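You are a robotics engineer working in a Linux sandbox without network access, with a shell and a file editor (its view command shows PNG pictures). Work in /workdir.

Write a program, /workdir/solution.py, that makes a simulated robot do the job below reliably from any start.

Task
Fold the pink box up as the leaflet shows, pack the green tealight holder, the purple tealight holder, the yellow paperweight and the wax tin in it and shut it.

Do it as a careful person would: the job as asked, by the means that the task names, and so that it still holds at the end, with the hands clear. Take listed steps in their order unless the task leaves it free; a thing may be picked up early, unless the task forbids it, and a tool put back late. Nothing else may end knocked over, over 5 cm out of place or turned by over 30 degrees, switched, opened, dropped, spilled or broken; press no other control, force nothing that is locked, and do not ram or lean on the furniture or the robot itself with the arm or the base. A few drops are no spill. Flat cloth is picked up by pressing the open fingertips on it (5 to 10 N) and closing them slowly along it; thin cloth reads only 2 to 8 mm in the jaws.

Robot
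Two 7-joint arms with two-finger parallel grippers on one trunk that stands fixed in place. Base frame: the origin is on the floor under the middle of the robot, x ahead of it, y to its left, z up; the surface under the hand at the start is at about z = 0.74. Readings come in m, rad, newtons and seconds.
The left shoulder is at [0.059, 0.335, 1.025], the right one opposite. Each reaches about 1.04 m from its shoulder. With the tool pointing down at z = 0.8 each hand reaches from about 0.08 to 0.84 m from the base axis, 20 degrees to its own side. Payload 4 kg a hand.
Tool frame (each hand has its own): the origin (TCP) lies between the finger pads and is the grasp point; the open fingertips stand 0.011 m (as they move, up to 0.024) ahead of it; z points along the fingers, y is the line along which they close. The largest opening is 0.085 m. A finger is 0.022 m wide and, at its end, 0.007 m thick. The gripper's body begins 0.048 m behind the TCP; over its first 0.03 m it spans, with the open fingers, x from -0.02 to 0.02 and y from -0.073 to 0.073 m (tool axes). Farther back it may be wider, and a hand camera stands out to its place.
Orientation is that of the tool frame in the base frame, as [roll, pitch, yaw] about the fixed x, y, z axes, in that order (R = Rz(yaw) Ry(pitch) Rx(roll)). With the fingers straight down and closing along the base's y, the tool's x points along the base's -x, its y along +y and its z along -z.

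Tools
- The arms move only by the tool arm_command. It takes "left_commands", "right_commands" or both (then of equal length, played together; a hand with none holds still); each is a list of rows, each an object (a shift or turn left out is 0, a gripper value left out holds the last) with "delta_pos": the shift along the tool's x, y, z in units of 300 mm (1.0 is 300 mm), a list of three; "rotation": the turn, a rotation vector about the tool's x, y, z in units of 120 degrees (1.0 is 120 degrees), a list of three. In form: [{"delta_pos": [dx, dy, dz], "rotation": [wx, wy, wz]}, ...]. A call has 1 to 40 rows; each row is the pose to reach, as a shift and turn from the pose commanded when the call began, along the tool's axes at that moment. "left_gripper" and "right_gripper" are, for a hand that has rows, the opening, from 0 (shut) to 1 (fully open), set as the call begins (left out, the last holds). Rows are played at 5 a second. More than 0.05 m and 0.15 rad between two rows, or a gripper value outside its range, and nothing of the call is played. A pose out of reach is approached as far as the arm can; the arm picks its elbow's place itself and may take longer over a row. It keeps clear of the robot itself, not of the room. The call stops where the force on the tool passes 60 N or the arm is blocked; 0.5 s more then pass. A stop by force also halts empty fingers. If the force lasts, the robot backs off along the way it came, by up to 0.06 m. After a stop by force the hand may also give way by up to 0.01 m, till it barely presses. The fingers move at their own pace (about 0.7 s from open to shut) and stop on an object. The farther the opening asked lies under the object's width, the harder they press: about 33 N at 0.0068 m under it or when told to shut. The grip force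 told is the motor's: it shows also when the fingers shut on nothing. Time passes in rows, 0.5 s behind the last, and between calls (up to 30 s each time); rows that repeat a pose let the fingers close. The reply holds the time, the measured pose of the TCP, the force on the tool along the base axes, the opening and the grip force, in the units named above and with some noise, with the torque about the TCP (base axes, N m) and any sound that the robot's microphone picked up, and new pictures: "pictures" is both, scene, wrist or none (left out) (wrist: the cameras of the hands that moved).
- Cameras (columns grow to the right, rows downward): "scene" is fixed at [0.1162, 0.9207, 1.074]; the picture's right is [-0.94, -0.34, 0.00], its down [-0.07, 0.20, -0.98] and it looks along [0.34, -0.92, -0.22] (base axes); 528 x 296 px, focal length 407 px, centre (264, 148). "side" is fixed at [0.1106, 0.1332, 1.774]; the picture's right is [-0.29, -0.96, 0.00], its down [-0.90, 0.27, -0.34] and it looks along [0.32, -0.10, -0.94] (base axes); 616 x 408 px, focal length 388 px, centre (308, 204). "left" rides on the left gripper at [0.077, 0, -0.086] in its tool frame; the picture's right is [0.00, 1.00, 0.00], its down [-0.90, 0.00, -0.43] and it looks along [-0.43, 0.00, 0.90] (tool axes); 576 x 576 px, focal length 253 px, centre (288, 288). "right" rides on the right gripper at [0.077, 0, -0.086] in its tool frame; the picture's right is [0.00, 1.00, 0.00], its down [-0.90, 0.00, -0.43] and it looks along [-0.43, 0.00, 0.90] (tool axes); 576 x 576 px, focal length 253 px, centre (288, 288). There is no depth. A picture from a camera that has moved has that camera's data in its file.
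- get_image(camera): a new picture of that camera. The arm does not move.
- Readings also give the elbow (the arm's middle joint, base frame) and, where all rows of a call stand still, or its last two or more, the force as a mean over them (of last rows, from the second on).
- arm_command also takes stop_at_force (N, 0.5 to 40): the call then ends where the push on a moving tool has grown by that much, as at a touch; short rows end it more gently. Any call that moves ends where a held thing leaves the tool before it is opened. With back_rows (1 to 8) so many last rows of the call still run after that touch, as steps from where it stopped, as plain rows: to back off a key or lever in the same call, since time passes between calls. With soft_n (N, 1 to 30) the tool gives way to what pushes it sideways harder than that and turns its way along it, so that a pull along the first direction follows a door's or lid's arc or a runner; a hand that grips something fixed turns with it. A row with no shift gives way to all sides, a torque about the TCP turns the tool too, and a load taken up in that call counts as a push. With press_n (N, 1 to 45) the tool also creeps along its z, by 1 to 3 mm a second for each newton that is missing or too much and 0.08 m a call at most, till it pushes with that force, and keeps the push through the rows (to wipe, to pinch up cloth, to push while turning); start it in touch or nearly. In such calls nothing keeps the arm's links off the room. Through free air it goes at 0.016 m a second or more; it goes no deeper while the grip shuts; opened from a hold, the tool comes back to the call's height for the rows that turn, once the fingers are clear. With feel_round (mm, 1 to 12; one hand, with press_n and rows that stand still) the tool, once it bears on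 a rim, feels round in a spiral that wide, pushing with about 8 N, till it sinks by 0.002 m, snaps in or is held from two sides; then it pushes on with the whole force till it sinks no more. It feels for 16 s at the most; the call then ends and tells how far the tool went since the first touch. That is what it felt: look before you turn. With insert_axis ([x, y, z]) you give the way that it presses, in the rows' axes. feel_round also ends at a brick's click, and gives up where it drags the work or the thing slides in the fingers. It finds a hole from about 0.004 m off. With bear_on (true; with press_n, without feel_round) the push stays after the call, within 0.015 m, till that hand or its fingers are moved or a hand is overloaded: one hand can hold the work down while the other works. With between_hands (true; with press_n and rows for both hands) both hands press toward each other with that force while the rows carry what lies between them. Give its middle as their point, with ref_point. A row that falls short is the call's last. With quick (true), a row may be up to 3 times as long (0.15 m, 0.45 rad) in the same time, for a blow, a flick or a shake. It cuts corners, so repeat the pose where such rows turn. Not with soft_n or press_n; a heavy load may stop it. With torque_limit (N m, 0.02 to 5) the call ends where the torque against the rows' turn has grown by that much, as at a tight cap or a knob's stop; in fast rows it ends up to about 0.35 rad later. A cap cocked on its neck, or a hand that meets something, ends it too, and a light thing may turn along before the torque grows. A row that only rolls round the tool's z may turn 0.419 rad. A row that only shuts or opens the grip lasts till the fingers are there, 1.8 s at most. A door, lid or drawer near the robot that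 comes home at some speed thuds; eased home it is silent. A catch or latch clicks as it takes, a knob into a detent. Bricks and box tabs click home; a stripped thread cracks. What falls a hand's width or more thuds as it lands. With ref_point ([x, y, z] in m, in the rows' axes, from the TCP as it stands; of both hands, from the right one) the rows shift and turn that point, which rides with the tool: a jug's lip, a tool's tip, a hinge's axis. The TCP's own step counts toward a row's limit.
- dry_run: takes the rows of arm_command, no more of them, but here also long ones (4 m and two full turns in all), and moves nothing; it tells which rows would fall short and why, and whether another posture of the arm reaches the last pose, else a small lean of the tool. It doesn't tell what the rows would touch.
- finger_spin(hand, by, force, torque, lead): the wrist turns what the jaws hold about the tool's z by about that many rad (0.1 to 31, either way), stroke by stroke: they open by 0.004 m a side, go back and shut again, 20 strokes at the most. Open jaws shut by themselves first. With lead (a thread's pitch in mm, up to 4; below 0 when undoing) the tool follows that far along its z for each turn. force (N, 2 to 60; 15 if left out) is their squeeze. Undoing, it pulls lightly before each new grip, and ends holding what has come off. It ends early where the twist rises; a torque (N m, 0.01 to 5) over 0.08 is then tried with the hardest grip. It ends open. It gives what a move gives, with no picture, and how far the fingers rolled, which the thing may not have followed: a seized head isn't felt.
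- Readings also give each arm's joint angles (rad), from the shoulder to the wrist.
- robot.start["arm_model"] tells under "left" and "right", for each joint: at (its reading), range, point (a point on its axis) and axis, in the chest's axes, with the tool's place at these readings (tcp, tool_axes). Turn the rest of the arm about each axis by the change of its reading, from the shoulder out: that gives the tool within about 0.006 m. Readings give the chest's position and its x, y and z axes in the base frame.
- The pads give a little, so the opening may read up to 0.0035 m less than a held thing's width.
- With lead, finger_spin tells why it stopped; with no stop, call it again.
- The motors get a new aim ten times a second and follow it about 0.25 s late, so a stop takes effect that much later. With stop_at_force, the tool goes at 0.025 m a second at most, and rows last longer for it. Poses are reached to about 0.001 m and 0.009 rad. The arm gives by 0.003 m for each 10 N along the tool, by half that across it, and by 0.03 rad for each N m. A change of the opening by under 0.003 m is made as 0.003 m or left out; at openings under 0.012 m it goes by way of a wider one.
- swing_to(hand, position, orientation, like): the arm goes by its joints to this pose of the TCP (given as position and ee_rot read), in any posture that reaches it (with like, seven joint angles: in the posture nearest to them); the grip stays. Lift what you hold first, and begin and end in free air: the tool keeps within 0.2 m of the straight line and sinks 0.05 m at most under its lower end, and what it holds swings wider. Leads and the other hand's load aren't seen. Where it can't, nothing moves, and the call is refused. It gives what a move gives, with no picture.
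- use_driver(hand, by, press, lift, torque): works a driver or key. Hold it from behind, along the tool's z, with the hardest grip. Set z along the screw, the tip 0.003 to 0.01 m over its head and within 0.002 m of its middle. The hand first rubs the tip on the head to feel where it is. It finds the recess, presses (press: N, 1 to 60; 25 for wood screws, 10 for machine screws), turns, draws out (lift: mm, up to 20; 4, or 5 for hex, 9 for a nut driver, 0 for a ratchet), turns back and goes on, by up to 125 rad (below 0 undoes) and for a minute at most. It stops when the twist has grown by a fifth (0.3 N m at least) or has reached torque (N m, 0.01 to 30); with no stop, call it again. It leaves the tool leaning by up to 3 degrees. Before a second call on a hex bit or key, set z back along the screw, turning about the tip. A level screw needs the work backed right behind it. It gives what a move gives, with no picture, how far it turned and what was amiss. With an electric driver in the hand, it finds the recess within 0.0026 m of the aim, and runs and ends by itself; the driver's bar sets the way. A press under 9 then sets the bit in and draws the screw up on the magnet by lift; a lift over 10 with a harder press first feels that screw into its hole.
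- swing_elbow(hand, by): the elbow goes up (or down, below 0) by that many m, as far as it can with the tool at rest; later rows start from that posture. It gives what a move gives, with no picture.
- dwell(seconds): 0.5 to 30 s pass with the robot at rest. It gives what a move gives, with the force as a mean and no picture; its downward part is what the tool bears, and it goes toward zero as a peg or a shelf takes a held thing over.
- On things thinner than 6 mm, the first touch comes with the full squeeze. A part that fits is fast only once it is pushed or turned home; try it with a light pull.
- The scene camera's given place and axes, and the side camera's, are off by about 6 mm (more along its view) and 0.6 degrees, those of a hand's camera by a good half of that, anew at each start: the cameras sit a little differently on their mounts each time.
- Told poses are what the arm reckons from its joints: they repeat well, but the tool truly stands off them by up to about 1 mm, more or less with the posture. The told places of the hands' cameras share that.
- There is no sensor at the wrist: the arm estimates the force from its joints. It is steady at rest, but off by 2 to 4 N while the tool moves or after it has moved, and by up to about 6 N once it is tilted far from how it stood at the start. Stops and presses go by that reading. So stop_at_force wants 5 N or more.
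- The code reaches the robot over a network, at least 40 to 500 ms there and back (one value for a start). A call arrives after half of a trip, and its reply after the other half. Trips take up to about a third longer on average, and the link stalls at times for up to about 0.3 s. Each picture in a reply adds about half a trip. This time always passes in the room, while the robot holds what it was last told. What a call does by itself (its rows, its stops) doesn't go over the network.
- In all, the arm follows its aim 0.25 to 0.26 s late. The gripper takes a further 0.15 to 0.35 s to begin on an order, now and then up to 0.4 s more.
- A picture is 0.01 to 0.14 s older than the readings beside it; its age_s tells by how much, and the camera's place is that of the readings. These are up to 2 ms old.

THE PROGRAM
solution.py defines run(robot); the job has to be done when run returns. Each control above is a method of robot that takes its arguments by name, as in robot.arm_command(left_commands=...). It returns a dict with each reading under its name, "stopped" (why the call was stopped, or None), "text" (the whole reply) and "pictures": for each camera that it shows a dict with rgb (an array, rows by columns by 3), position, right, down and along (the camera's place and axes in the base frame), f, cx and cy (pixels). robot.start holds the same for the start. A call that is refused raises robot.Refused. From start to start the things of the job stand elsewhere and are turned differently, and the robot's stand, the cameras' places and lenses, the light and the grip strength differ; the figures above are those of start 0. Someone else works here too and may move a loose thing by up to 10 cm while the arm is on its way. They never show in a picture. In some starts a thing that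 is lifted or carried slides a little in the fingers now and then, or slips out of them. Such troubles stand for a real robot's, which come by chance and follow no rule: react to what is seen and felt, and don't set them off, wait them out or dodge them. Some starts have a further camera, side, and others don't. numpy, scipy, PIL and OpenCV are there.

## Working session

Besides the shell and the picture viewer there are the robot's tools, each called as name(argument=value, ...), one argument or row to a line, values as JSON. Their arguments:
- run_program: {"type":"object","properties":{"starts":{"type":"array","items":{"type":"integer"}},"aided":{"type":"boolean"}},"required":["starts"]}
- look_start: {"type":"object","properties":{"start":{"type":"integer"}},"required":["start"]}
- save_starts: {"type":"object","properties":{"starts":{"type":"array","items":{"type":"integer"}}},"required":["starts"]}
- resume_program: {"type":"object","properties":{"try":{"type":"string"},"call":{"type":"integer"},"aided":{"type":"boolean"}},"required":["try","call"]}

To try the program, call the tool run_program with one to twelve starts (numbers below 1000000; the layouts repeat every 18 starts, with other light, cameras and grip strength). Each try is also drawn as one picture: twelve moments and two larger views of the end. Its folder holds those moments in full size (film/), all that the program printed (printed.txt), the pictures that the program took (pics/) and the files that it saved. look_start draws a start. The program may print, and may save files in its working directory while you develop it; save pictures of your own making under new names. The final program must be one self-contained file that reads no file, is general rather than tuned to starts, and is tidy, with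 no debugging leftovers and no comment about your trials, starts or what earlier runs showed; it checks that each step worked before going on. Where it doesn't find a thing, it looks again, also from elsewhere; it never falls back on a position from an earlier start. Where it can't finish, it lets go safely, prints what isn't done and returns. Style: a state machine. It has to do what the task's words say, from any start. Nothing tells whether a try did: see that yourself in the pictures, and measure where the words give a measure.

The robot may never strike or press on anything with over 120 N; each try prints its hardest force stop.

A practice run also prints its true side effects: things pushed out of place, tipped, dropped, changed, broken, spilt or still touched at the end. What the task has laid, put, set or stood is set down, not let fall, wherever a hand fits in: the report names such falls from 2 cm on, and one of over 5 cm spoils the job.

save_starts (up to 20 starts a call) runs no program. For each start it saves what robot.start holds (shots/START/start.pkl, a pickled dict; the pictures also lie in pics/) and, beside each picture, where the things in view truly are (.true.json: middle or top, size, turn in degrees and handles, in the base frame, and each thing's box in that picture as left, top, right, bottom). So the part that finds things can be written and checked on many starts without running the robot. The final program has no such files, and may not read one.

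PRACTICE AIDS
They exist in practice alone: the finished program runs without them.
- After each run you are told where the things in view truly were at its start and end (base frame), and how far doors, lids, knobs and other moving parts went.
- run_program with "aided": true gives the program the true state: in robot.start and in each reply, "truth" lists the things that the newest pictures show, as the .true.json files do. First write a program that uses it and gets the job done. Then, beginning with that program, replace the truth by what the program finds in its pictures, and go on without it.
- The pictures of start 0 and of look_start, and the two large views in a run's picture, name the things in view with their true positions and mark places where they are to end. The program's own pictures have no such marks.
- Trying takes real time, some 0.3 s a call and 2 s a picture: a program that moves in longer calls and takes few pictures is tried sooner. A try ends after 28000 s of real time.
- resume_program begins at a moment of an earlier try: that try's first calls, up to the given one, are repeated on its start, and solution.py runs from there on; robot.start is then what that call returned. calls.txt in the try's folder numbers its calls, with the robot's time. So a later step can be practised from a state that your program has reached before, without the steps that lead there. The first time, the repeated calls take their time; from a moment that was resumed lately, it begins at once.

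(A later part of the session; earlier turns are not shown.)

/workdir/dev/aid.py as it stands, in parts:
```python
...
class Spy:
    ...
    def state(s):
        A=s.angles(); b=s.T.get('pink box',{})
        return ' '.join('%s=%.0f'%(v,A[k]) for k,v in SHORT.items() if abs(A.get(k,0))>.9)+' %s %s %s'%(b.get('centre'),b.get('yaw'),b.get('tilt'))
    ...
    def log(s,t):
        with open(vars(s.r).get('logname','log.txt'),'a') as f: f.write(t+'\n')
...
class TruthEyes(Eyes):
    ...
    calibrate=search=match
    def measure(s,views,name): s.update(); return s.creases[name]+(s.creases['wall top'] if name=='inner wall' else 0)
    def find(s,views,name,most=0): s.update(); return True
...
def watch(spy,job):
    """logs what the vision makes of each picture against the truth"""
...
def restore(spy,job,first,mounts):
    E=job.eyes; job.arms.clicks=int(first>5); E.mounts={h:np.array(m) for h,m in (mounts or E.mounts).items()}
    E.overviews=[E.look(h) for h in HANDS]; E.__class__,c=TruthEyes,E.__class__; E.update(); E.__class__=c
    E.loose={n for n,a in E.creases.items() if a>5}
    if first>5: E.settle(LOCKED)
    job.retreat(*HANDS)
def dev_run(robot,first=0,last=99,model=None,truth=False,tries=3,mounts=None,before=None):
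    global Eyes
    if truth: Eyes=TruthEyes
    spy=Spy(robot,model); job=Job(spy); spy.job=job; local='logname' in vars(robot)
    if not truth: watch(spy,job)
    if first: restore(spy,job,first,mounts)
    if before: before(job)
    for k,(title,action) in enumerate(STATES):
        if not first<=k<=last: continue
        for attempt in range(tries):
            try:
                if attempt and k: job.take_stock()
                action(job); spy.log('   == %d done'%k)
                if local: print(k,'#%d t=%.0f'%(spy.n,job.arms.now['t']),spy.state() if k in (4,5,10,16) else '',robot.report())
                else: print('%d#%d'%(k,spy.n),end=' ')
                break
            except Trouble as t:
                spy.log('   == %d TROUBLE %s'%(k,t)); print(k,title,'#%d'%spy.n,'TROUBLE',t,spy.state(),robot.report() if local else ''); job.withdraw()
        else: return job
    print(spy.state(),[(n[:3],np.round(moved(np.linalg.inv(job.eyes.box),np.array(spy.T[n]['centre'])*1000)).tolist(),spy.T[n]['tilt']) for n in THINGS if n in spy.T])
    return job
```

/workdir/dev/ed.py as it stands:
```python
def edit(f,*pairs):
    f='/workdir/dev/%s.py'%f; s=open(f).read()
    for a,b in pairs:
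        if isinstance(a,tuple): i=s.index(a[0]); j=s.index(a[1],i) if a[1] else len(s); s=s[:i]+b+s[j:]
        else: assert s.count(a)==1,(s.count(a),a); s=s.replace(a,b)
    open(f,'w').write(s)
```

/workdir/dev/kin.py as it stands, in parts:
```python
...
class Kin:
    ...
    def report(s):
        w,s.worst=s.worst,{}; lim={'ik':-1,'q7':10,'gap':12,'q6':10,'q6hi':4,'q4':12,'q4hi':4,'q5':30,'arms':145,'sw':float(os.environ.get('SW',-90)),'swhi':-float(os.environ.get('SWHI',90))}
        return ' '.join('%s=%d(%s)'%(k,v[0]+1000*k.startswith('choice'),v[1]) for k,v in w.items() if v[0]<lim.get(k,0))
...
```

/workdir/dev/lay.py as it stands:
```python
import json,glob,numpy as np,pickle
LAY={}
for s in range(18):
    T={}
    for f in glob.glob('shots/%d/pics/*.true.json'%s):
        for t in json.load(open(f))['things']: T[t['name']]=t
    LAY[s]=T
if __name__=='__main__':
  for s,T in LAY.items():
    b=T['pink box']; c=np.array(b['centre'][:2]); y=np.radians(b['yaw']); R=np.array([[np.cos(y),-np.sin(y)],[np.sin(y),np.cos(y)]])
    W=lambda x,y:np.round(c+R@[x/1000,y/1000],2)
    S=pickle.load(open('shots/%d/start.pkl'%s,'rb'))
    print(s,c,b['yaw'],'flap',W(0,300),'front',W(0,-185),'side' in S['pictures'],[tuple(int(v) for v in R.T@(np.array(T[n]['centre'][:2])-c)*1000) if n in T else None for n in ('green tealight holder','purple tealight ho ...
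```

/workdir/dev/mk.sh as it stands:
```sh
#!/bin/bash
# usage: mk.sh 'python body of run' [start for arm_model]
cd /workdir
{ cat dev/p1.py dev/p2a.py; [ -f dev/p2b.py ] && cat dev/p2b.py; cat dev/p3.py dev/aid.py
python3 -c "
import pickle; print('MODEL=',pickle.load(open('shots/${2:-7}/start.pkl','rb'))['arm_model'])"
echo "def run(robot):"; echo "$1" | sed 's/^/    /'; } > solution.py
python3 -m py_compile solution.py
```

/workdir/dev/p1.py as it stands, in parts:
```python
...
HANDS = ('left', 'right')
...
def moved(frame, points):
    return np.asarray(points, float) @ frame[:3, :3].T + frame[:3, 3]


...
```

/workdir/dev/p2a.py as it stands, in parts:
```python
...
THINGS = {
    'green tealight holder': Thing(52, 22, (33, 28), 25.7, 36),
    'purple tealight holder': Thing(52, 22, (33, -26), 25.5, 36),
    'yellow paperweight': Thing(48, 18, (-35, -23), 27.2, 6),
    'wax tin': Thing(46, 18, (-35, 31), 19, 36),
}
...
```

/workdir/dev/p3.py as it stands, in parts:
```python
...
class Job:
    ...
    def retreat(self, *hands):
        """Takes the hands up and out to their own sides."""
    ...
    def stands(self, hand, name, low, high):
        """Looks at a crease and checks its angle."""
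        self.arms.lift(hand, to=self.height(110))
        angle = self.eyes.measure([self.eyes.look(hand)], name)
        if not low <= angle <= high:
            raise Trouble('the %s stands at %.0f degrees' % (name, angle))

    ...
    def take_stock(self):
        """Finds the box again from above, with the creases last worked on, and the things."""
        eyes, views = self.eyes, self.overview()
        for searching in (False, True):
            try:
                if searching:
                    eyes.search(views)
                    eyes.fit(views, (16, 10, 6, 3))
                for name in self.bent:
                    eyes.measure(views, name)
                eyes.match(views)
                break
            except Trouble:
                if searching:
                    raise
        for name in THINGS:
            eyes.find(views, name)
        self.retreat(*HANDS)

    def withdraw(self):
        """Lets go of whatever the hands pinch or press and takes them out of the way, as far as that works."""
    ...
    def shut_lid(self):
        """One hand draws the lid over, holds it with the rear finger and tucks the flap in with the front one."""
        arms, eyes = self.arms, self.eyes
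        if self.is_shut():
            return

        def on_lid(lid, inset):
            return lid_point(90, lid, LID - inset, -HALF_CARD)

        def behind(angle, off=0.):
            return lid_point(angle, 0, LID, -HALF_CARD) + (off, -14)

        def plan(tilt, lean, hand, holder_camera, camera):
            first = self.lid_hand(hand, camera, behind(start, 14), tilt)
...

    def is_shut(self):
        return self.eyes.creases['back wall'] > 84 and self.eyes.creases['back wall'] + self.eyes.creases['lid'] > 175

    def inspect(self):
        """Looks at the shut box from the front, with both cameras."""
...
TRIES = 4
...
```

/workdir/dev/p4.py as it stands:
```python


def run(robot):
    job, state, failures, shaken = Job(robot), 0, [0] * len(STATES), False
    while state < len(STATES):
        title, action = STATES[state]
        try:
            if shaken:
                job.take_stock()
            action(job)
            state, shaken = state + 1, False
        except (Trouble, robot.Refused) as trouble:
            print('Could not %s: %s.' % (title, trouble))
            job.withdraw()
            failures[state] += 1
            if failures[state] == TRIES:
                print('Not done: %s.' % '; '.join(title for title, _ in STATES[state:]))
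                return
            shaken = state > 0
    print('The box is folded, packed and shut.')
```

View /tmp/a.png

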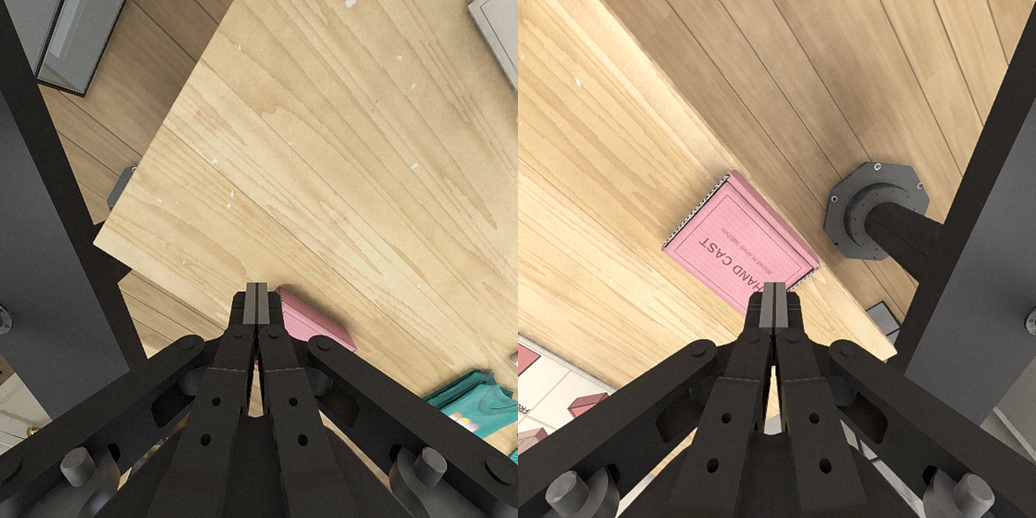

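```bash
cd /workdir; cat > /tmp/e.py <<'E'
import sys; sys.path.insert(0,'dev')
from ed import edit
edit('p3',
("""        self.retreat(*HANDS)
        self.inspect()
""","""        self.stands(hand, 'lid', 86, 100)
        self.retreat(*HANDS)
"""),
(("    def is_shut(self):","\n\nTRIES"),''),
("""        if self.is_shut():
            return
""","""        if eyes.creases['back wall'] > 84 and eyes.creases['lid'] > 86:
            return
"""))
edit('aid',(("def dev_run(",None),'''def dev_run(robot,first=0,last=99,model=None,truth=False,tries=3,mounts=None,before=None):
    global Eyes,Job,STATES,TRIES
    if truth: Eyes=TruthEyes
    spy=Spy(robot,model); job=Job(spy); spy.job=job; local='logname' in vars(robot)
    if not truth: watch(spy,job)
    if first: restore(spy,job,first,mounts)
    if before: before(job)
    def logged(k,action):
        def g(*a):
            try: action(*a)
            except (Trouble,spy.Refused) as t:
                spy.log('   == %s TROUBLE %s'%(k,t)); print(k,'#%d'%spy.n,'TROUBLE',spy.state(),robot.report() if local else ''); raise
            spy.log('   == %s done'%k)
            if local: print(k,'#%d t=%.0f'%(spy.n,job.arms.now['t']),spy.state() if k in (4,5,10,15) else '',robot.report())
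            else: print('%s#%d'%(k,spy.n),end=' ')
        return g
    keep=Job,STATES,TRIES
    job.take_stock=logged('stock',job.take_stock)
    STATES=[(t,logged(k,a) if first<=k<=last else lambda j:None) for k,(t,a) in enumerate(STATES)]; Job=lambda r:job; TRIES=tries
    try: final_run(spy)
    finally: Job,STATES,TRIES=keep
    print(spy.state(),[(n[:3],np.round(moved(np.linalg.inv(job.eyes.box),np.array(spy.T[n]['centre'])*1000)).tolist(),spy.T[n]['tilt']) for n in THINGS if n in spy.T])
    return job
'''),("def measure(s,views,name):","def measure(s,views,name,most=0):"))
s=open('dev/mk.sh').read().replace("cat dev/p3.py dev/aid.py","cat dev/p3.py; sed 's/^def run(/def final_run(/' dev/p4.py; cat dev/aid.py"); open('dev/mk.sh','w').write(s)
E
python3 /tmp/e.py; cat dev/loc.py; M=6 OMP_NUM_THREADS=1 python3 dev/kin.py 0 16 | cut -c1-200
```

```text
import sys,os,pickle,time; sys.path.insert(0,'dev')
import sim
from sim import *
from lay import LAY
SRC=''.join(open('dev/%s.py'%f).read() for f in ('p1','p2a','p2b','p3','aid')); open('dev/_all.py','w').write(SRC)
P={}; exec(compile(SRC,'dev/_all.py','exec'),P)
P['Arms'].compliance=lambda s,h: np.eye(3)*.53
def fk(M,q):
    R=np.eye(3);t=np.zeros(3);Pt=[];A=[]
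    for p,a,d in zip(M['P'],M['A'],q-M['q0']):
        Pt.append(R@p+t);A.append(R@a);r=cv2.Rodrigues(a*d)[0];t=R@(p-r@p)+t;R=R@r
    return R@M['tcp']+t,R@np.array(M['tool_axes']).T,np.array(Pt),np.array(A)
class Loc(Sim):
    Refused=RuntimeError
    def __init__(s,start,stage=0,**kw):
        T=LAY[start]; S=pickle.load(open('shots/%d/start.pkl'%start,'rb')); s.S=S; s.names4=list(P['THINGS']); s.logname='dev/loc%d.log'%start; open(s.logname,'w')
        items=[(*T[n]['centre'][:2],T[n]['size'][0]/2,T[n]['size'][2],T[n]['yaw'] if 'yellow' in n else None) for n in s.names4]
        s.M={h:dict(S['arm_model'][h]) for h in HANDS}; s.Q={}; s.chest=np.array(S['chest position']); s.worst={}; s.clicked=stage>5
        for h,M in s.M.items(): M['P']=np.array(M['point']); M['A']=np.array(M['axis']); M['A']/=np.linalg.norm(M['A'],axis=1)[:,None]; M['q0']=np.array(M['at']); s.Q[h]=M['q0'].copy()
        pk={};q0={}
        if stage>4: pk={n:(133 if 'side' in n else 162) for n,*_ in PAN[:6]}
        if stage>5: pk.update({'front wall':91,'wall top':98,'inner wall':108}); q0={n:90 for n in ('left side','right side','left front ear','right front ear','front wall','wall top','inner wall')}
        if stage>9: pk.update({'lid flap':110,'left lid wing':170,'right lid wing':170})
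        if stage>10: pk.update({'back wall':78})
        Sim.__init__(s,items=[(x+3,y,*r) for x,y,*r in items],peaks=pk,q0=q0,**{**dict(My=1.05,mu_t=.5,mu_cc=.7,mu_p=.7,mu_f=.6),**kw})
        d,m=s.d,s.m; b=T['pink box']; y=np.radians(b['yaw']); d.qpos[:7]=[*b['centre'][:2],.7415,np.cos(y/2),0,0,np.sin(y/2)]
        if stage>5 and abs(b['yaw'])<104 or stage>5 and b['yaw']<0: d.qpos[:2]-=min(.1,max(0,b['centre'][0]-.39))*np.array([-np.sin(y),np.cos(y)])
        if stage>14: items=[(*(d.qpos[:2]+np.array([[np.cos(y),-np.sin(y)],[np.sin(y),np.cos(y)]])@P['THINGS'][n].slot/1000),0,i[3]+.006) for n,i in zip(s.names4,items)]
        for k in range(4): a=m.jnt_qposadr[m.body('it%d'%k).jntadr[0]]; d.qpos[a:a+7]=[*items[k][:2],.7402+items[k][3]/2,1,0,0,0]
        for h in HANDS:
            a=m.joint(h).qposadr[0]; R=Rot.from_euler('xyz',S[h+'_ee_rot']); p=np.array(S[h+'_position']); d.qpos[a:a+7]=[*p,*R.as_quat(scalar_first=True)]; s.cmd[h]=(p,R); s.aim(h,p,R)
        d.qvel[:]=0; s.steps(100); s.start={**s.reply(),'arm_model':S['arm_model'],'chest position':S['chest position'],'chest axes':S['chest axes']}; s.worst={}
    def ik(s,h,p,R):
        M=s.M[h]; q=s.Q[h]; lo,hi=np.array(M['range']).T
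        for _ in range(8):
            t,Rr,Pt,A=fk(M,q); e=np.r_[p-s.chest-t,.2*cv2.Rodrigues(R@Rr.T)[0].ravel()]
            if np.linalg.norm(e)<3e-4: break
            J=np.vstack([np.cross(A,t-Pt).T,.2*A.T]); q=np.clip(q+J.T@np.linalg.solve(J@J.T+1e-4*np.eye(6),e),lo,hi)
        s.Q[h]=q; s.bad('ik',-np.linalg.norm(e)*1000); s.bad('q7',175-abs(np.degrees(q[6]))); s.bad('q6',np.degrees(q[5]))
    def bad(s,k,v):
        if v<s.worst.get(k,(1e9,))[0]: s.worst[k]=(round(float(v)),round(s.d.time))
    def report(s):
        w,s.worst=s.worst,{}; f,s.maxf=s.maxf,0
        return ' '.join('%s=%d@%d'%(k,*v) for k,v in w.items() if v[0]<{'ik':-1,'q7':15,'gap':12,'q6':5}[k])+(' F%.0f'%f if f>45 else '')
    def arm_command(s,**kw):
        T={}
        for h in HANDS:
            p,R=s.cmd[h]; T[h]=[(p+R.apply(np.array(r['delta_pos'])*.3),(R*Rot.from_rotvec(np.array(r['rotation'])*np.radians(120))).as_matrix()) for r in kw.get(h+'_commands',[])]
            last=(p,R.as_matrix())
            for t in T[h]:
                assert np.linalg.norm(t[0]-last[0])<.05 and Rot.from_matrix(t[1]@last[1].T).magnitude()<.15; last=t; s.ik(h,*t)
            T[h]=T[h] or [last]*40
        for a,b in zip(T['left'],T['right']):
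            B=P['hand_balls'](); s.bad('gap',(P['cdist'](P['moved'](P['pose'](a[0]*1000,a[1]),B[:,:3]),P['moved'](P['pose'](b[0]*1000,b[1]),B[:,:3]))-B[:,3:]-B[:,3]).min())
        return Sim.arm_command(s,**kw)
    def swing_to(s,hand,position,orientation,like):
        p=np.array(position); R=Rot.from_euler('xyz',orientation); M=s.M[hand]; best=None; w=dict(s.worst)
        for q7 in (0,):
            d=p-s.chest-M['P'][1]; s.Q[hand]=np.array(like)
            for _ in range(8): s.ik(hand,p,R.as_matrix())
            t,Rr,_,_=fk(M,s.Q[hand]); c=np.linalg.norm(t+s.chest-p)*100+np.abs(Rr-R.as_matrix()).sum()*10+np.linalg.norm(s.Q[hand]-like)
            if best is None or c<best[0]: best=(c,s.Q[hand].copy())
        s.Q[hand]=best[1]; s.worst=w; a,A=s.cmd[hand]; dR=(A.inv()*R).as_rotvec()
        for t in np.linspace(0,1,100): s.cmd[hand]=(a*(1-t)+p*t,A*Rot.from_rotvec(dR*t)); s.aim(hand,*s.cmd[hand]); s.steps(10)
        s.steps(200); return s.reply()
    def reply(s,stop=None):
        r=Sim.reply(s,stop); d=s.d
        if s.locked() and not s.clicked: s.clicked=True; d.eq_active[-3:]=True; r['text']+='\nheard: click, click'
        for h in HANDS: r[h+'_joint angles']=s.Q[h].tolist(); r[h+'_elbow']=fk(s.M[h],s.Q[h])[2][3]+s.chest
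        for k,n in enumerate(s.names4):
            b=d.body('it%d'%k); M=b.xmat.reshape(3,3); r['truth'].append({'name':n,'centre':np.round(b.xpos,4).tolist(),'yaw':LAY[s.st][n]['yaw']+np.degrees(np.arctan2(M[1,0],M[0,0])),'tilt':round(float(np.degrees(np.arccos(min(1,M[2,2])))))})
        return r
if __name__=='__main__':
    first,last=int(sys.argv[1]),int(sys.argv[2])
    for st in map(int,sys.argv[3:]):
        print('=== start',st); Loc.st=st; s=Loc(st,first); t=time.time(); job=P['dev_run'](s,first,last,truth=True,tries=int(os.environ.get('TRIES',1))); print('%.0f s'%(time.time()-t),flush=True)
        pickle.dump((s.film,job.eyes.box),open('dev/film%d.pkl'%st,'wb'))
0 t=774 | drag 0
1 t=776 | drag 20
2 t=791 | drag 0
3 t=800 | drag 80
4 t=799 | drag 140
5 t=788 | drag 100
6 t=766 | drag 0
7 t=789 | drag 50
8 t=812 | drag 115
9 t=771 | drag 75
10 t=808 | drag 125
11 t=804 | drag 90
12 t=796 | drag 60
13 t=793 | drag 105
14 t=790 | drag 75
15 t=788 | drag 100
16 t=775 | drag 0
17 t=797 | drag 75
```

```bash
cd /workdir; sed -i "s/SRC=''.join(open('dev\/%s.py'%f).read() for f in ('p1','p2a','p2b','p3','aid'));/SRC=''.join(open('dev\/%s.py'%f).read() for f in ('p1','p2a','p2b','p3','p4','aid')).replace('def run(','def final_run(');/" dev/loc.py; mkdir -p dev/bak9; cp dev/p*.py dev/aid.py dev/bak9; OMP_NUM_THREADS=1 timeout 500 python3 dev/loc.py 0 16 1 2>&1 | cut -c1-220; dev/mk.sh 'dev_run(robot,tries=2)'
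```

```text
=== start 1
0 #19 t=25  
1 #43 t=63  
2 #67 t=102  
3 #94 t=138  
4 #123 t=179 Ls=67 Rs=67 LF=88 RF=88 LB=88 RB=88 [0.3851, -0.0879, 0.7415] -72.0 0 
5 #173 t=252 Ls=89 Rs=89 LF=90 RF=90 LB=88 RB=88 fw=89 top=89 in=90 [0.3841, -0.088, 0.7415] -72.2 0 
6 #189 t=270  
7 #217 t=315  
8 #244 t=358  
9 #268 t=397  
10 #289 t=427 Ls=90 Rs=90 LF=90 RF=90 LB=88 RB=88 fw=89 top=89 in=90 bw=38 flap=55 Lw=91 Rw=91 [0.3699, -0.0943, 0.7415] -71.4 0 
11 #308 t=449  
12 #327 t=469  
13 #345 t=489  
14 #363 t=508  
15 #394 t=554 Ls=89 Rs=89 LF=90 RF=90 LB=89 RB=89 fw=89 top=89 in=90 bw=88 lid=93 flap=87 Lw=92 Rw=91 [0.3687, -0.0948, 0.7415] -71.4 0 
The box is folded, packed and shut.
Ls=89 Rs=89 LF=90 RF=90 LB=89 RB=89 fw=89 top=89 in=90 bw=88 lid=93 flap=87 Lw=92 Rw=91 [0.3687, -0.0948, 0.7415] -71.4 0 [('gre', [33.0, 28.0, 14.0], 0), ('pur', [33.0, -26.0, 14.0], 0), ('yel', [-35.0, -23.0, 12.0], 0)
177 s
```

run_program(
  starts=[0,1,7,3,4,5],
  aided=true,
)

```text
start 0: the program ran to its end; ended at 622 s after 289 calls; force stops 0; side effects: none; picture: runs/046_start0/film.png
truly, at the start (base frame, m): pink box middle [0.583, 0.092, 0.741], turned 104.0 degrees; green tealight holder middle [0.561, 0.36, 0.751], turned -7.0 degrees; pink box inside top [0.581, 0.092, 0.743], turned 104.0 degrees; purple tealight holder middle [0.29, -0.112, 0.751], turned -128.0 degrees; yellow paperweight middle [0.519, -0.205, 0.749], turned -38.0 degrees; wax tin middle [0.362, 0.289, 0.749], turned 115.0 degrees; pink box right back ear middle [0.463, 0.176, 0.741], turned to 0.0 degrees (shut 90.0, open 0.0); pink box left lid wing middle [0.423, -0.052, 0.741], turned to 0.0 degrees (shut 90.0, open 0.0); pink box right side middle [0.556, 0.2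, 0.741], turned to 0.0 degrees (shut 90.0, open 0.0); pink box left back ear middle [0.518, -0.039, 0.741], turned to 0.0 degrees (shut 90.0, open 0.0); pink box right lid wing middle [0.374, 0.142, 0.741], turned to 0.0 degrees (shut 90.0, open 0.0); pink box lid middle [0.402, 0.046, 0.741], turned to 0.0 degrees (shut 90.0, open 0.0); pink box right front ear middle [0.65, 0.224, 0.741], turned to -0.0 degrees (shut 90.0, open 0.0); pink box back wall middle [0.49, 0.068, 0.741], turned to -0.0 degrees (shut 90.0, open 0.0); pink box lid flap middle [0.318, 0.024, 0.741], turned to 0.0 degrees (shut 90.0, open 0.0); pink box left side middle [0.61, -0.016, 0.741], turned to 0.0 degrees (shut 90.0, open 0.0)
truly, at the end (base frame, m): pink box middle [0.577, 0.089, 0.741], turned 104.0 degrees; green tealight holder middle [0.561, 0.36, 0.751], turned -7.0 degrees; pink box inside top [0.575, 0.089, 0.743], turned 104.0 degrees; purple tealight holder middle [0.29, -0.112, 0.751], turned -128.0 degrees; yellow paperweight middle [0.519, -0.205, 0.749], turned -38.0 degrees; wax tin middle [0.362, 0.289, 0.749], turned 115.0 degrees; pink box left lid wing middle [0.413, -0.037, 0.76], turned to 89.6 degrees (shut 90.0, open 0.0); pink box left back ear middle [0.522, 0.014, 0.766], turned to 82.8 degrees (shut 90.0, open 0.0); pink box right side middle [0.555, 0.173, 0.766], turned to 89.4 degrees (shut 90.0, open 0.0); pink box left side middle [0.598, 0.005, 0.766], turned to 89.4 degrees (shut 90.0, open 0.0); pink box right back ear middle [0.493, 0.129, 0.766], turned to 84.3 degrees (shut 90.0, open 0.0); pink box right front ear middle [0.629, 0.162, 0.766], turned to 89.6 degrees (shut 90.0, open 0.0); pink box lid middle [0.395, 0.043, 0.742], turned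 to -0.0 degrees (shut 90.0, open 0.0); pink box lid flap middle [0.32, 0.024, 0.758], turned to 56.4 degrees (shut 90.0, open 0.0); pink box right lid wing middle [0.372, 0.122, 0.76], turned to 90.1 degrees (shut 90.0, open 0.0); pink box back wall middle [0.483, 0.066, 0.742], turned to 0.0 degrees (shut 90.0, open 0.0)
truly, parts that move: pink box right back ear turns from 90 (shut) to 0 (open) degrees: 0 at the start, -2.5 to 162.2 on the way, 84.3 at the end; pink box left lid wing turns from 90 (shut) to 0 (open) degrees: 0 at the start, 0 to 172 on the way, 89.6 at the end; pink box right side turns from 90 (shut) to 0 (open) degrees: 0 at the start, 0 to 135.8 on the way, 89.4 at the end; pink box left back ear turns from 90 (shut) to 0 (open) degrees: 0 at the start, -1.3 to 161.3 on the way, 82.8 at the end; pink box right lid wing turns from 90 (shut) to 0 (open) degrees: 0 at the start, 0 to 172 on the way, 90.1 at the end; pink box lid turns from 90 (shut) to 0 (open) degrees: 0 at the start, -0.1 to 0.2 on the way, -0 at the end; pink box right front ear turns from 90 (shut) to 0 (open) degrees: -0 at the start, -2.5 to 161 on the way, 89.6 at the end; pink box back wall turns from 90 (shut) to 0 (open) degrees: -0 at the start, -1.2 to 0.3 on the way, 0 at the end
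0#19 1#42 2#66 3#93 4#119 5#170 6#177 7#205 8#233 9#257   !#262 bear:858<hold:865<raise_back:1 stopped in row 13 (right hand): the arm was blocked (hand on something outside); the commanded pose is now the measured one
10 #262 TROUBLE Ls=89 Rs=89 LF=90 RF=90 LB=83 RB=84 fw=89 top=89 in=90 flap=56 Lw=90 Rw=90 [0.576, 0.09, 0.741] 104.0 0 
Could not raise the back wall: a move was stopped: stopped in row 13 (right hand): the arm was blocked (hand on something outside); the commanded pose is now the measured one.
stock#276   !#282 bear:858<hold:865<raise_back:1 stopped in row 13 (right hand): the arm was blocked (hand on something outside); the commanded pose is now the measured one
10 #282 TROUBLE Ls=89 Rs=89 LF=90 RF=90 LB=83 RB=84 fw=89 top=90 in=90 flap=56 Lw=90 Rw=90 [0.577, 0.089, 0.742] 104.0 0 
Could not raise the back wall: a move was stopped: stopped in row 13 (right hand): the arm was blocked (hand on something outside); the commanded pose is now the measured one.
Not done: raise the back wall; pack the green tealight holder; pack the purple tealight holder; pack the yellow paperweight; pack the wax tin; shut the lid.
Ls=89 Rs=89 LF=90 RF=90 LB=83 RB=84 fw=89 top=90 in=90 flap=56 Lw=90 Rw=90 [0.577, 0.089, 0.741] 104.0 0 [('gre', [266.0, -53.0, 11.0], 0), ('pur', [-124.0, 326.0, 11.0], 0), ('yel', [-271.0, 127.0, 9.0], 0), ('wax', [246.0, 157.0, 9.0], 0)]

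start 1: the program ran to its end; ended at 960 s after 424 calls; force stops 0; side effects: none; picture: runs/046_start1/film.png
truly, at the start (base frame, m): pink box middle [0.383, -0.089, 0.741], turned -72.0 degrees; green tealight holder middle [0.327, 0.182, 0.751], turned -39.0 degrees; pink box inside top [0.385, -0.089, 0.743], turned -72.0 degrees; purple tealight holder middle [0.329, -0.328, 0.751], turned -175.0 degrees; yellow paperweight middle [0.472, -0.32, 0.749], turned -117.0 degrees; wax tin middle [0.45, 0.141, 0.749], turned 143.0 degrees; pink box left lid wing middle [0.533, 0.065, 0.741], turned to 0.0 degrees (shut 90.0, open 0.0); pink box left back ear middle [0.44, 0.046, 0.741], turned to 0.0 degrees (shut 90.0, open 0.0); pink box lid middle [0.561, -0.031, 0.741], turned to -0.0 degrees (shut 90.0, open 0.0); pink box lid flap middle [0.643, -0.005, 0.741], turned to 0.0 degrees (shut 90.0, open 0.0); pink box back wall middle [0.474, -0.06, 0.741], turned to -0.0 degrees (shut 90.0, open 0.0); pink box left side middle [0.348, 0.016, 0.741], turned to 0.0 degrees (shut 90.0, open 0.0); pink box right lid wing middle [0.595, -0.126, 0.741], turned to 0.0 degrees (shut 90.0, open 0.0); pink box right back ear middle [0.508, -0.165, 0.741], turned to 0.0 degrees (shut 90.0, open 0.0); pink box right side middle [0.417, -0.195, 0.741], turned to 0.0 degrees (shut 90.0, open 0.0); pink box right front ear middle [0.325, -0.225, 0.741], turned to -0.0 degrees (shut 90.0, open 0.0)
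truly, at the end (base frame, m): pink box middle [0.376, -0.086, 0.741], turned -72.0 degrees; green tealight holder middle [0.412, -0.108, 0.754], turned -23.0 degrees; pink box inside top [0.377, -0.085, 0.743], turned -72.0 degrees; purple tealight holder middle [0.36, -0.127, 0.754], turned -158.0 degrees; yellow paperweight middle [0.343, -0.063, 0.752], turned -103.0 degrees; wax tin middle [0.393, -0.044, 0.752], turned 147.0 degrees; pink box right side middle [0.402, -0.168, 0.766], turned to 89.4 degrees (shut 90.0, open 0.0); pink box right lid wing middle [0.403, -0.163, 0.769], turned to 89.5 degrees (shut 90.0, open 0.0); pink box left back ear middle [0.423, -0.009, 0.766], turned to 89.7 degrees (shut 90.0, open 0.0); folded teal t-shirt middle [0.396, -0.545, 0.771], turned -89.0 degrees; pink box left side middle [0.349, -0.003, 0.766], turned to 89.4 degrees (shut 90.0, open 0.0); pink box left lid wing middle [0.353, -0.008, 0.769], turned to 94.1 degrees (shut 90.0, open 0.0); folded teal t-shirt middle [0.399, -0.54, 0.75], turned -91.0 degrees; pink box right front ear middle [0.328, -0.162, 0.766], turned to 89.6 degrees (shut 90.0, open 0.0); pink box right back ear middle [0.459, -0.121, 0.766], turned to 89.7 degrees (shut 90.0, open 0.0); pink box back wall middle [0.444, -0.064, 0.766], turned to 90.1 degrees (shut 90.0, open 0.0)
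truly, parts that move: pink box left lid wing turns from 90 (shut) to 0 (open) degrees: 0 at the start, 0 to 171.1 on the way, 94.1 at the end; pink box left back ear turns from 90 (shut) to 0 (open) degrees: 0 at the start, -3.8 to 162.1 on the way, 89.7 at the end; pink box lid turns from 90 (shut) to 0 (open) degrees: -0 at the start, -0.1 to 92 on the way, 92 at the end; pink box lid flap turns from 90 (shut) to 0 (open) degrees: 0 at the start, 0 to 112.4 on the way, 88.2 at the end; pink box back wall turns from 90 (shut) to 0 (open) degrees: -0 at the start, -1.4 to 90.5 on the way, 90.1 at the end; pink box left side turns from 90 (shut) to 0 (open) degrees: 0 at the start, 0 to 136.7 on the way, 89.4 at the end; pink box right lid wing turns from 90 (shut) to 0 (open) degrees: 0 at the start, 0 to 171 on the way, 89.5 at the end; pink box right back ear turns from 90 (shut) to 0 (open) degrees: 0 at the start, -1.4 to 160.7 on the way, 89.7 at the end
0#19 1#43 2#67 3#95 4#122 5#177 6#184 7 #209 TROUBLE Ls=89 Rs=89 LF=90 RF=90 LB=88 RB=86 fw=89 top=86 in=93 Lw=90 [0.38, -0.082, 0.742] -73.0 0 
Could not fold one wing: the left wing is not seen.
stock#222 7#244 8#271 9#295 10#316 11#335 12#354 13#373 14#392 15#424 The box is folded, packed and shut.
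Ls=89 Rs=89 LF=90 RF=90 LB=90 RB=90 fw=89 top=88 in=91 bw=90 lid=92 flap=88 Lw=94 Rw=90 [0.376, -0.086, 0.741] -72.0 0 [('gre', [32.0, 28.0, 14.0], 0), ('pur', [35.0, -27.0, 14.0], 0), ('yel', [-32.0, -24.0, 12.0], 0), ('wax', [-34.0, 29.0, 12.0], 0)]

start 7: the program ran to its end; ended at 907 s after 401 calls; force stops 0; side effects: none; picture: runs/046_start7/film.png
truly, at the start (base frame, m): pink box middle [0.427, 0.036, 0.741], turned -103.0 degrees; green tealight holder middle [0.514, 0.244, 0.751], turned 124.0 degrees; pink box inside top [0.429, 0.035, 0.743], turned -103.0 degrees; purple tealight holder middle [0.476, -0.268, 0.751], turned -67.0 degrees; yellow paperweight middle [0.383, -0.204, 0.749], turned 157.0 degrees; wax tin middle [0.367, 0.279, 0.749], turned -1.0 degrees; pink box right back ear middle [0.495, -0.094, 0.741], turned to 0.0 degrees (shut 90.0, open 0.0); pink box right lid wing middle [0.59, -0.106, 0.741], turned to 0.0 degrees (shut 90.0, open 0.0); pink box left side middle [0.453, 0.144, 0.741], turned to 0.0 degrees (shut 90.0, open 0.0); pink box left front ear middle [0.358, 0.166, 0.741], turned to -0.0 degrees (shut 90.0, open 0.0); pink box left back ear middle [0.546, 0.122, 0.741], turned to 0.0 degrees (shut 90.0, open 0.0); pink box right side middle [0.402, -0.073, 0.741], turned to 0.0 degrees (shut 90.0, open 0.0); pink box back wall middle [0.521, 0.014, 0.741], turned to -0.0 degrees (shut 90.0, open 0.0); pink box lid middle [0.61, -0.007, 0.741], turned to 0.0 degrees (shut 90.0, open 0.0); pink box left lid wing middle [0.635, 0.09, 0.741], turned to 0.0 degrees (shut 90.0, open 0.0); pink box lid flap middle [0.694, -0.027, 0.741], turned to 0.0 degrees (shut 90.0, open 0.0)
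truly, at the end (base frame, m): pink box middle [0.37, 0.048, 0.741], turned -102.0 degrees; green tealight holder middle [0.392, 0.009, 0.754], turned 97.0 degrees; pink box inside top [0.372, 0.048, 0.743], turned -102.0 degrees; purple tealight holder middle [0.338, 0.02, 0.754], turned -63.0 degrees; yellow paperweight middle [0.355, 0.087, 0.752], turned 168.0 degrees; wax tin middle [0.412, 0.076, 0.752], turned -12.0 degrees; pink box left side middle [0.388, 0.133, 0.766], turned to 89.5 degrees (shut 90.0, open 0.0); pink box left lid wing middle [0.39, 0.128, 0.769], turned to 89.4 degrees (shut 90.0, open 0.0); pink box right lid wing middle [0.357, -0.033, 0.769], turned to 89.2 degrees (shut 90.0, open 0.0); pink box right side middle [0.353, -0.037, 0.766], turned to 89.5 degrees (shut 90.0, open 0.0); pink box right back ear middle [0.425, -0.024, 0.766], turned to 89.5 degrees (shut 90.0, open 0.0); pink box left front ear middle [0.315, 0.118, 0.766], turned to 89.6 degrees (shut 90.0, open 0.0); pink box left back ear middle [0.449, 0.092, 0.766], turned to 89.5 degrees (shut 90.0, open 0.0); pink box back wall middle [0.441, 0.034, 0.766], turned to 89.4 degrees (shut 90.0, open 0.0); pink box lid middle [0.376, 0.047, 0.788], turned to 93.0 degrees (shut 90.0, open 0.0); pink box right front ear middle [0.292, 0.006, 0.766], turned to 89.6 degrees (shut 90.0, open 0.0)
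truly, parts that move: pink box right back ear turns from 90 (shut) to 0 (open) degrees: 0 at the start, -1.7 to 165.2 on the way, 89.5 at the end; pink box right lid wing turns from 90 (shut) to 0 (open) degrees: 0 at the start, 0 to 170 on the way, 89.2 at the end; pink box left side turns from 90 (shut) to 0 (open) degrees: 0 at the start, 0 to 135.5 on the way, 89.5 at the end; pink box left front ear turns from 90 (shut) to 0 (open) degrees: -0 at the start, -2 to 160.3 on the way, 89.6 at the end; pink box left back ear turns from 90 (shut) to 0 (open) degrees: 0 at the start, -2 to 162.9 on the way, 89.5 at the end; pink box right side turns from 90 (shut) to 0 (open) degrees: 0 at the start, 0 to 135.4 on the way, 89.5 at the end; pink box back wall turns from 90 (shut) to 0 (open) degrees: -0 at the start, -1.4 to 90.5 on the way, 89.4 at the end; pink box lid turns from 90 (shut) to 0 (open) degrees: 0 at the start, -0.1 to 93 on the way, 93 at the end
0#19 1#42 2#66 3#93 4#120 5#173 6#190 7#219 8#246 9#271 10#293 11#312 12#331 13#350 14#369 15#401 The box is folded, packed and shut.
Ls=90 Rs=90 LF=90 RF=90 LB=90 RB=90 fw=89 top=86 in=93 bw=89 lid=93 flap=87 Lw=89 Rw=89 [0.37, 0.048, 0.741] -102.0 0 [('gre', [33.0, 29.0, 14.0], 0), ('pur', [33.0, -26.0, 14.0], 0), ('yel', [-36.0, -23.0, 12.0], 0), ('wax', [-37.0, 35.0, 12.0], 0)]

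start 3: the program ran to its end; ended at 484 s after 237 calls; force stops 0; side effects: none; picture: runs/046_start3/film.png
truly, at the start (base frame, m): pink box middle [0.441, 0.016, 0.741], turned -95.0 degrees; green tealight holder middle [0.397, 0.287, 0.751], turned -60.0 degrees; pink box inside top [0.443, 0.015, 0.743], turned -95.0 degrees; purple tealight holder middle [0.4, -0.26, 0.751], turned -172.0 degrees; yellow paperweight middle [0.619, -0.171, 0.749], turned -21.0 degrees; wax tin middle [0.53, 0.224, 0.749], turned -11.0 degrees; pink box left side middle [0.452, 0.126, 0.741], turned to 0.0 degrees (shut 90.0, open 0.0); pink box left back ear middle [0.547, 0.117, 0.741], turned to 0.0 degrees (shut 90.0, open 0.0); pink box right side middle [0.431, -0.095, 0.741], turned to 0.0 degrees (shut 90.0, open 0.0); pink box left front ear middle [0.355, 0.135, 0.741], turned to -0.0 degrees (shut 90.0, open 0.0); pink box right back ear middle [0.526, -0.104, 0.741], turned to 0.0 degrees (shut 90.0, open 0.0); pink box right front ear middle [0.334, -0.086, 0.741], turned to -0.0 degrees (shut 90.0, open 0.0); pink box left lid wing middle [0.64, 0.098, 0.741], turned to 0.0 degrees (shut 90.0, open 0.0); pink box back wall middle [0.537, 0.007, 0.741], turned to -0.0 degrees (shut 90.0, open 0.0); pink box front wall middle [0.345, 0.024, 0.741], turned to -0.0 degrees (shut 90.0, open 0.0); pink box right lid wing middle [0.621, -0.102, 0.741], turned to 0.0 degrees (shut 90.0, open 0.0)
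truly, at the end (base frame, m): pink box middle [0.455, 0.018, 0.741], turned -94.0 degrees; green tealight holder middle [0.397, 0.287, 0.751], turned -60.0 degrees; pink box inside top [0.457, 0.018, 0.743], turned -94.0 degrees; purple tealight holder middle [0.4, -0.26, 0.751], turned -172.0 degrees; yellow paperweight middle [0.619, -0.171, 0.749], turned -21.0 degrees; wax tin middle [0.53, 0.224, 0.749], turned -11.0 degrees; pink box right side middle [0.449, -0.075, 0.765], turned to 74.6 degrees (shut 90.0, open 0.0); pink box left side middle [0.461, 0.11, 0.765], turned to 74.8 degrees (shut 90.0, open 0.0); pink box right back ear middle [0.52, -0.053, 0.772], turned to 86.6 degrees (shut 90.0, open 0.0); pink box left front ear middle [0.389, 0.087, 0.773], turned to 86.6 degrees (shut 90.0, open 0.0); pink box right front ear middle [0.381, -0.043, 0.773], turned to 86.8 degrees (shut 90.0, open 0.0); pink box left back ear middle [0.529, 0.079, 0.772], turned to 85.8 degrees (shut 90.0, open 0.0); folded teal t-shirt middle [0.396, -0.495, 0.771], turned -89.0 degrees; pink box inner wall middle [0.374, 0.023, 0.795], turned to 71.8 degrees (shut 90.0, open 0.0); pink box right lid wing middle [0.638, -0.095, 0.742], turned to 0.0 degrees (shut 90.0, open 0.0); folded teal t-shirt middle [0.399, -0.49, 0.75], turned -91.0 degrees
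truly, parts that move: pink box left side turns from 90 (shut) to 0 (open) degrees: 0 at the start, 0 to 136.1 on the way, 74.8 at the end; pink box left back ear turns from 90 (shut) to 0 (open) degrees: 0 at the start, -2.8 to 163.1 on the way, 85.8 at the end; pink box right side turns from 90 (shut) to 0 (open) degrees: 0 at the start, 0 to 135.4 on the way, 74.6 at the end; pink box left front ear turns from 90 (shut) to 0 (open) degrees: -0 at the start, -2.8 to 160.9 on the way, 86.6 at the end; pink box right back ear turns from 90 (shut) to 0 (open) degrees: 0 at the start, -1.6 to 160.9 on the way, 86.6 at the end; pink box right front ear turns from 90 (shut) to 0 (open) degrees: -0 at the start, -1.6 to 161.5 on the way, 86.8 at the end; pink box left lid wing turns from 90 (shut) to 0 (open) degrees: 0 at the start, 0 to 0 on the way, 0 at the end; pink box back wall turns from 90 (shut) to 0 (open) degrees: -0 at the start, -1.4 to 0.8 on the way, 0.1 at the end
0#19 1#42 2#66 3#93 4#120 5 #190 TROUBLE Ls=82 Rs=82 LF=85 RF=85 LB=86 RB=86 fw=61 top=35 in=73 [0.448, 0.02, 0.741] -95.0 0 
Could not roll the front wall over the ears: the tabs do not click into their slots.
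stock#203 5 #231 TROUBLE Ls=75 Rs=75 LF=87 RF=87 LB=86 RB=87 fw=50 top=36 in=72 [0.455, 0.018, 0.741] -94.0 0 
Could not roll the front wall over the ears: the box is not seen where it should be.
Not done: roll the front wall over the ears; bring the lid within reach; fold one wing; fold the other wing; fold the flap; raise the back wall; pack the green tealight holder; pack the purple tealight holder; pack the yellow paperweight; pack the wax tin; shut the lid.
Ls=75 Rs=75 LF=87 RF=87 LB=86 RB=87 fw=50 top=36 in=72 [0.455, 0.018, 0.741] -94.0 0 [('gre', [-262.0, -76.0, 11.0], 0), ('pur', [283.0, -34.0, 11.0], 0), ('yel', [179.0, 178.0, 9.0], 0), ('wax', [-209.0, 61.0, 9.0], 0)]

start 4: the program ran to its end; ended at 1107 s after 447 calls; force stops 0; side effects: none; picture: runs/046_start4/film.png
truly, at the start (base frame, m): pink box middle [0.522, -0.041, 0.741], turned -92.0 degrees; green tealight holder middle [0.361, 0.232, 0.751], turned 54.0 degrees; pink box inside top [0.523, -0.041, 0.743], turned -92.0 degrees; purple tealight holder middle [0.314, 0.109, 0.751], turned 137.0 degrees; yellow paperweight middle [0.422, -0.221, 0.749], turned 98.0 degrees; wax tin middle [0.505, 0.168, 0.749], turned -121.0 degrees; pink box right front ear middle [0.419, -0.147, 0.741], turned to -0.0 degrees (shut 90.0, open 0.0); pink box right side middle [0.517, -0.152, 0.741], turned to 0.0 degrees (shut 90.0, open 0.0); pink box front wall middle [0.425, -0.036, 0.741], turned to -0.0 degrees (shut 90.0, open 0.0); pink box wall top middle [0.398, -0.035, 0.741], turned to -0.0 degrees (shut 90.0, open 0.0); pink box inner wall middle [0.37, -0.034, 0.741], turned to 0.0 degrees (shut 90.0, open 0.0); pink box right back ear middle [0.612, -0.156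, 0.741], turned to 0.0 degrees (shut 90.0, open 0.0); pink box left front ear middle [0.429, 0.075, 0.741], turned to -0.0 degrees (shut 90.0, open 0.0); pink box back wall middle [0.618, -0.045, 0.741], turned to -0.0 degrees (shut 90.0, open 0.0); pink box left side middle [0.526, 0.07, 0.741], turned to 0.0 degrees (shut 90.0, open 0.0); pink box right lid wing middle [0.707, -0.149, 0.741], turned to 0.0 degrees (shut 90.0, open 0.0)
truly, at the end (base frame, m): pink box middle [0.377, -0.03, 0.741], turned -92.0 degrees; green tealight holder middle [0.407, -0.063, 0.754], turned 53.0 degrees; pink box inside top [0.379, -0.03, 0.743], turned -92.0 degrees; purple tealight holder middle [0.352, -0.063, 0.754], turned -179.0 degrees; yellow paperweight middle [0.356, 0.007, 0.752], turned 115.0 degrees; wax tin middle [0.41, 0.003, 0.752], turned -121.0 degrees; folded teal t-shirt middle [0.446, -0.445, 0.771], turned -89.0 degrees; folded teal t-shirt middle [0.449, -0.44, 0.75], turned -91.0 degrees; pink box right side middle [0.374, -0.117, 0.766], turned to 89.5 degrees (shut 90.0, open 0.0); pink box right lid wing middle [0.378, -0.112, 0.769], turned to 89.9 degrees (shut 90.0, open 0.0); pink box left side middle [0.38, 0.057, 0.766], turned to 89.5 degrees (shut 90.0, open 0.0); pink box left lid wing middle [0.384, 0.052, 0.769], turned to 89.6 degrees (shut 90.0, open 0.0); pink box left back ear middle [0.447, 0.027, 0.766], turned to 89.5 degrees (shut 90.0, open 0.0); pink box left front ear middle [0.311, 0.03, 0.766], turned to 89.6 degrees (shut 90.0, open 0.0); pink box right front ear middle [0.307, -0.085, 0.766], turned to 89.6 degrees (shut 90.0, open 0.0); pink box lid middle [0.383, -0.03, 0.788], turned to 93.7 degrees (shut 90.0, open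 0.0)
truly, parts that move: pink box right front ear turns from 90 (shut) to 0 (open) degrees: -0 at the start, -1.7 to 162.8 on the way, 89.6 at the end; pink box right side turns from 90 (shut) to 0 (open) degrees: 0 at the start, 0 to 135.4 on the way, 89.5 at the end; pink box front wall turns from 90 (shut) to 0 (open) degrees: -0 at the start, -0.1 to 90.6 on the way, 89.4 at the end; pink box wall top turns from 90 (shut) to 0 (open) degrees: -0 at the start, -0 to 89.7 on the way, 87.2 at the end; pink box inner wall turns from 90 (shut) to 0 (open) degrees: 0 at the start, 0 to 137.5 on the way, 92.2 at the end; pink box right back ear turns from 90 (shut) to 0 (open) degrees: 0 at the start, -1.7 to 163.1 on the way, 89.5 at the end; pink box left front ear turns from 90 (shut) to 0 (open) degrees: -0 at the start, -1.8 to 162.3 on the way, 89.6 at the end; pink box back wall turns from 90 (shut) to 0 (open) degrees: -0 at the start, -1.5 to 90.5 on the way, 88.7 at the end
0#19 1#42 2#66 3#93 4#121 5#179 6#196 7#225 8#253 9#277 10#299 11#318 12#336 13#355 14#374 15 #404 TROUBLE Ls=89 Rs=89 LF=90 RF=90 LB=90 RB=90 fw=89 top=87 in=92 bw=90 lid=92 flap=88 Lw=90 Rw=90 [0.377, -0.031, 0.741] -92.0 0 
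Could not shut the lid: the lid is not seen.
stock#417 15#447 The box is folded, packed and shut.
Ls=90 Rs=90 LF=90 RF=90 LB=90 RB=90 fw=89 top=87 in=92 bw=89 lid=94 flap=86 Lw=90 Rw=90 [0.377, -0.03, 0.741] -92.0 0 [('gre', [34.0, 30.0, 14.0], 0), ('pur', [36.0, -24.0, 14.0], 0), ('yel', [-34.0, -23.0, 12.0], 0), ('wax', [-32.0, 31.0, 12.0], 0)]

start 5: the program ran to its end; ended at 508 s after 220 calls; force stops 0; side effects: none; picture: runs/046_start5/film.png
truly, at the start (base frame, m): pink box middle [0.513, 0.056, 0.741], turned -75.0 degrees; green tealight holder middle [0.431, 0.304, 0.751], turned -132.0 degrees; pink box inside top [0.515, 0.057, 0.743], turned -75.0 degrees; purple tealight holder middle [0.432, -0.241, 0.751], turned 61.0 degrees; yellow paperweight middle [0.435, -0.161, 0.749], turned -2.0 degrees; wax tin middle [0.646, 0.323, 0.749], turned -146.0 degrees; pink box right side middle [0.543, -0.051, 0.741], turned to 0.0 degrees (shut 90.0, open 0.0); pink box right front ear middle [0.449, -0.077, 0.741], turned to -0.0 degrees (shut 90.0, open 0.0); pink box right back ear middle [0.635, -0.025, 0.741], turned to 0.0 degrees (shut 90.0, open 0.0); pink box front wall middle [0.42, 0.031, 0.741], turned to -0.0 degrees (shut 90.0, open 0.0); pink box wall top middle [0.393, 0.023, 0.741], turned to -0.0 degrees (shut 90.0, open 0.0); pink box inner wall middle [0.367, 0.016, 0.741], turned to -0.0 degrees (shut 90.0, open 0.0); pink box back wall middle [0.606, 0.082, 0.741], turned to -0.0 degrees (shut 90.0, open 0.0); pink box left side middle [0.484, 0.163, 0.741], turned to 0.0 degrees (shut 90.0, open 0.0); pink box right lid wing middle [0.723, 0.01, 0.741], turned to 0.0 degrees (shut 90.0, open 0.0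); pink box left back ear middle [0.576, 0.189, 0.741], turned to 0.0 degrees (shut 90.0, open 0.0)
truly, at the end (base frame, m): pink box middle [0.516, 0.054, 0.742], turned -74.0 degrees; green tealight holder middle [0.431, 0.304, 0.751], turned -132.0 degrees; pink box inside top [0.518, 0.054, 0.743], turned -74.0 degrees; purple tealight holder middle [0.432, -0.241, 0.751], turned 61.0 degrees; yellow paperweight middle [0.435, -0.161, 0.749], turned -2.0 degrees; wax tin middle [0.646, 0.323, 0.749], turned -146.0 degrees; pink box left side middle [0.492, 0.137, 0.766], turned to 89.0 degrees (shut 90.0, open 0.0); pink box right front ear middle [0.466, -0.02, 0.767], turned to 89.6 degrees (shut 90.0, open 0.0); pink box right side middle [0.54, -0.03, 0.766], turned to 89.0 degrees (shut 90.0, open 0.0); pink box left back ear middle [0.567, 0.13, 0.766], turned to 87.3 degrees (shut 90.0, open 0.0); pink box wall top middle [0.45, 0.035, 0.791], turned to 84.7 degrees (shut 90.0, open 0.0); folded teal t-shirt middle [0.496, -0.445, 0.771], turned -89.0 degrees; pink box left front ear middle [0.435, 0.091, 0.767], turned to 89.6 degrees (shut 90.0, open 0.0); folded teal t-shirt middle [0.499, -0.441, 0.75], turned -91.0 degrees; pink box front wall middle [0.447, 0.034, 0.766], turned to 89.4 degrees (shut 90.0, open 0.0); pink box inner wall middle [0.454, 0.036, 0.767], turned to 94.4 degrees (shut 90.0, open 0.0)
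truly, parts that move: pink box right side turns from 90 (shut) to 0 (open) degrees: 0 at the start, 0 to 134.8 on the way, 89 at the end; pink box right front ear turns from 90 (shut) to 0 (open) degrees: -0 at the start, -1.1 to 161.1 on the way, 89.6 at the end; pink box right back ear turns from 90 (shut) to 0 (open) degrees: 0 at the start, -1.1 to 160 on the way, 86.1 at the end; pink box front wall turns from 90 (shut) to 0 (open) degrees: -0 at the start, -0.1 to 90.6 on the way, 89.4 at the end; pink box wall top turns from 90 (shut) to 0 (open) degrees: -0 at the start, -0 to 86.6 on the way, 84.7 at the end; pink box inner wall turns from 90 (shut) to 0 (open) degrees: -0 at the start, -0 to 136.3 on the way, 94.4 at the end; pink box back wall turns from 90 (shut) to 0 (open) degrees: -0 at the start, -1.8 to 0.4 on the way, -0 at the end; pink box left side turns from 90 (shut) to 0 (open) degrees: 0 at the start, 0 to 135.7 on the way, 89 at the end
0#19 1#42 2#67 3#94 4#121 5#182 6#189   !#194 bear:858<hold:865<fold_wing:12 stopped in row 13 (right hand): the arm was blocked; the commanded pose is now the measured one
7 #194 TROUBLE Ls=89 Rs=89 LF=90 RF=90 LB=87 RB=86 fw=89 top=85 in=94 [0.516, 0.054, 0.742] -74.0 0 
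Could not fold one wing: a move was stopped: stopped in row 13 (right hand): the arm was blocked; the commanded pose is now the measured one.
stock#208   !#213 bear:858<hold:865<fold_wing:12 stopped in row 13 (right hand): the arm was blocked; the commanded pose is now the measured one
7 #213 TROUBLE Ls=89 Rs=89 LF=90 RF=90 LB=87 RB=86 fw=89 top=85 in=94 [0.516, 0.054, 0.742] -74.0 0 
Could not fold one wing: a move was stopped: stopped in row 13 (right hand): the arm was blocked; the commanded pose is now the measured one.
Not done: fold one wing; fold the other wing; fold the flap; raise the back wall; pack the green tealight holder; pack the purple tealight holder; pack the yellow paperweight; pack the wax tin; shut the lid.
Ls=89 Rs=89 LF=90 RF=90 LB=87 RB=86 fw=89 top=85 in=94 [0.516, 0.054, 0.742] -74.0 0 [('gre', [-263.0, -13.0, 11.0], 0), ('pur', [261.0, -162.0, 11.0], 0), ('yel', [185.0, -137.0, 9.0], 0), ('wax', [-222.0, 199.0, 9.0], 0)]
```

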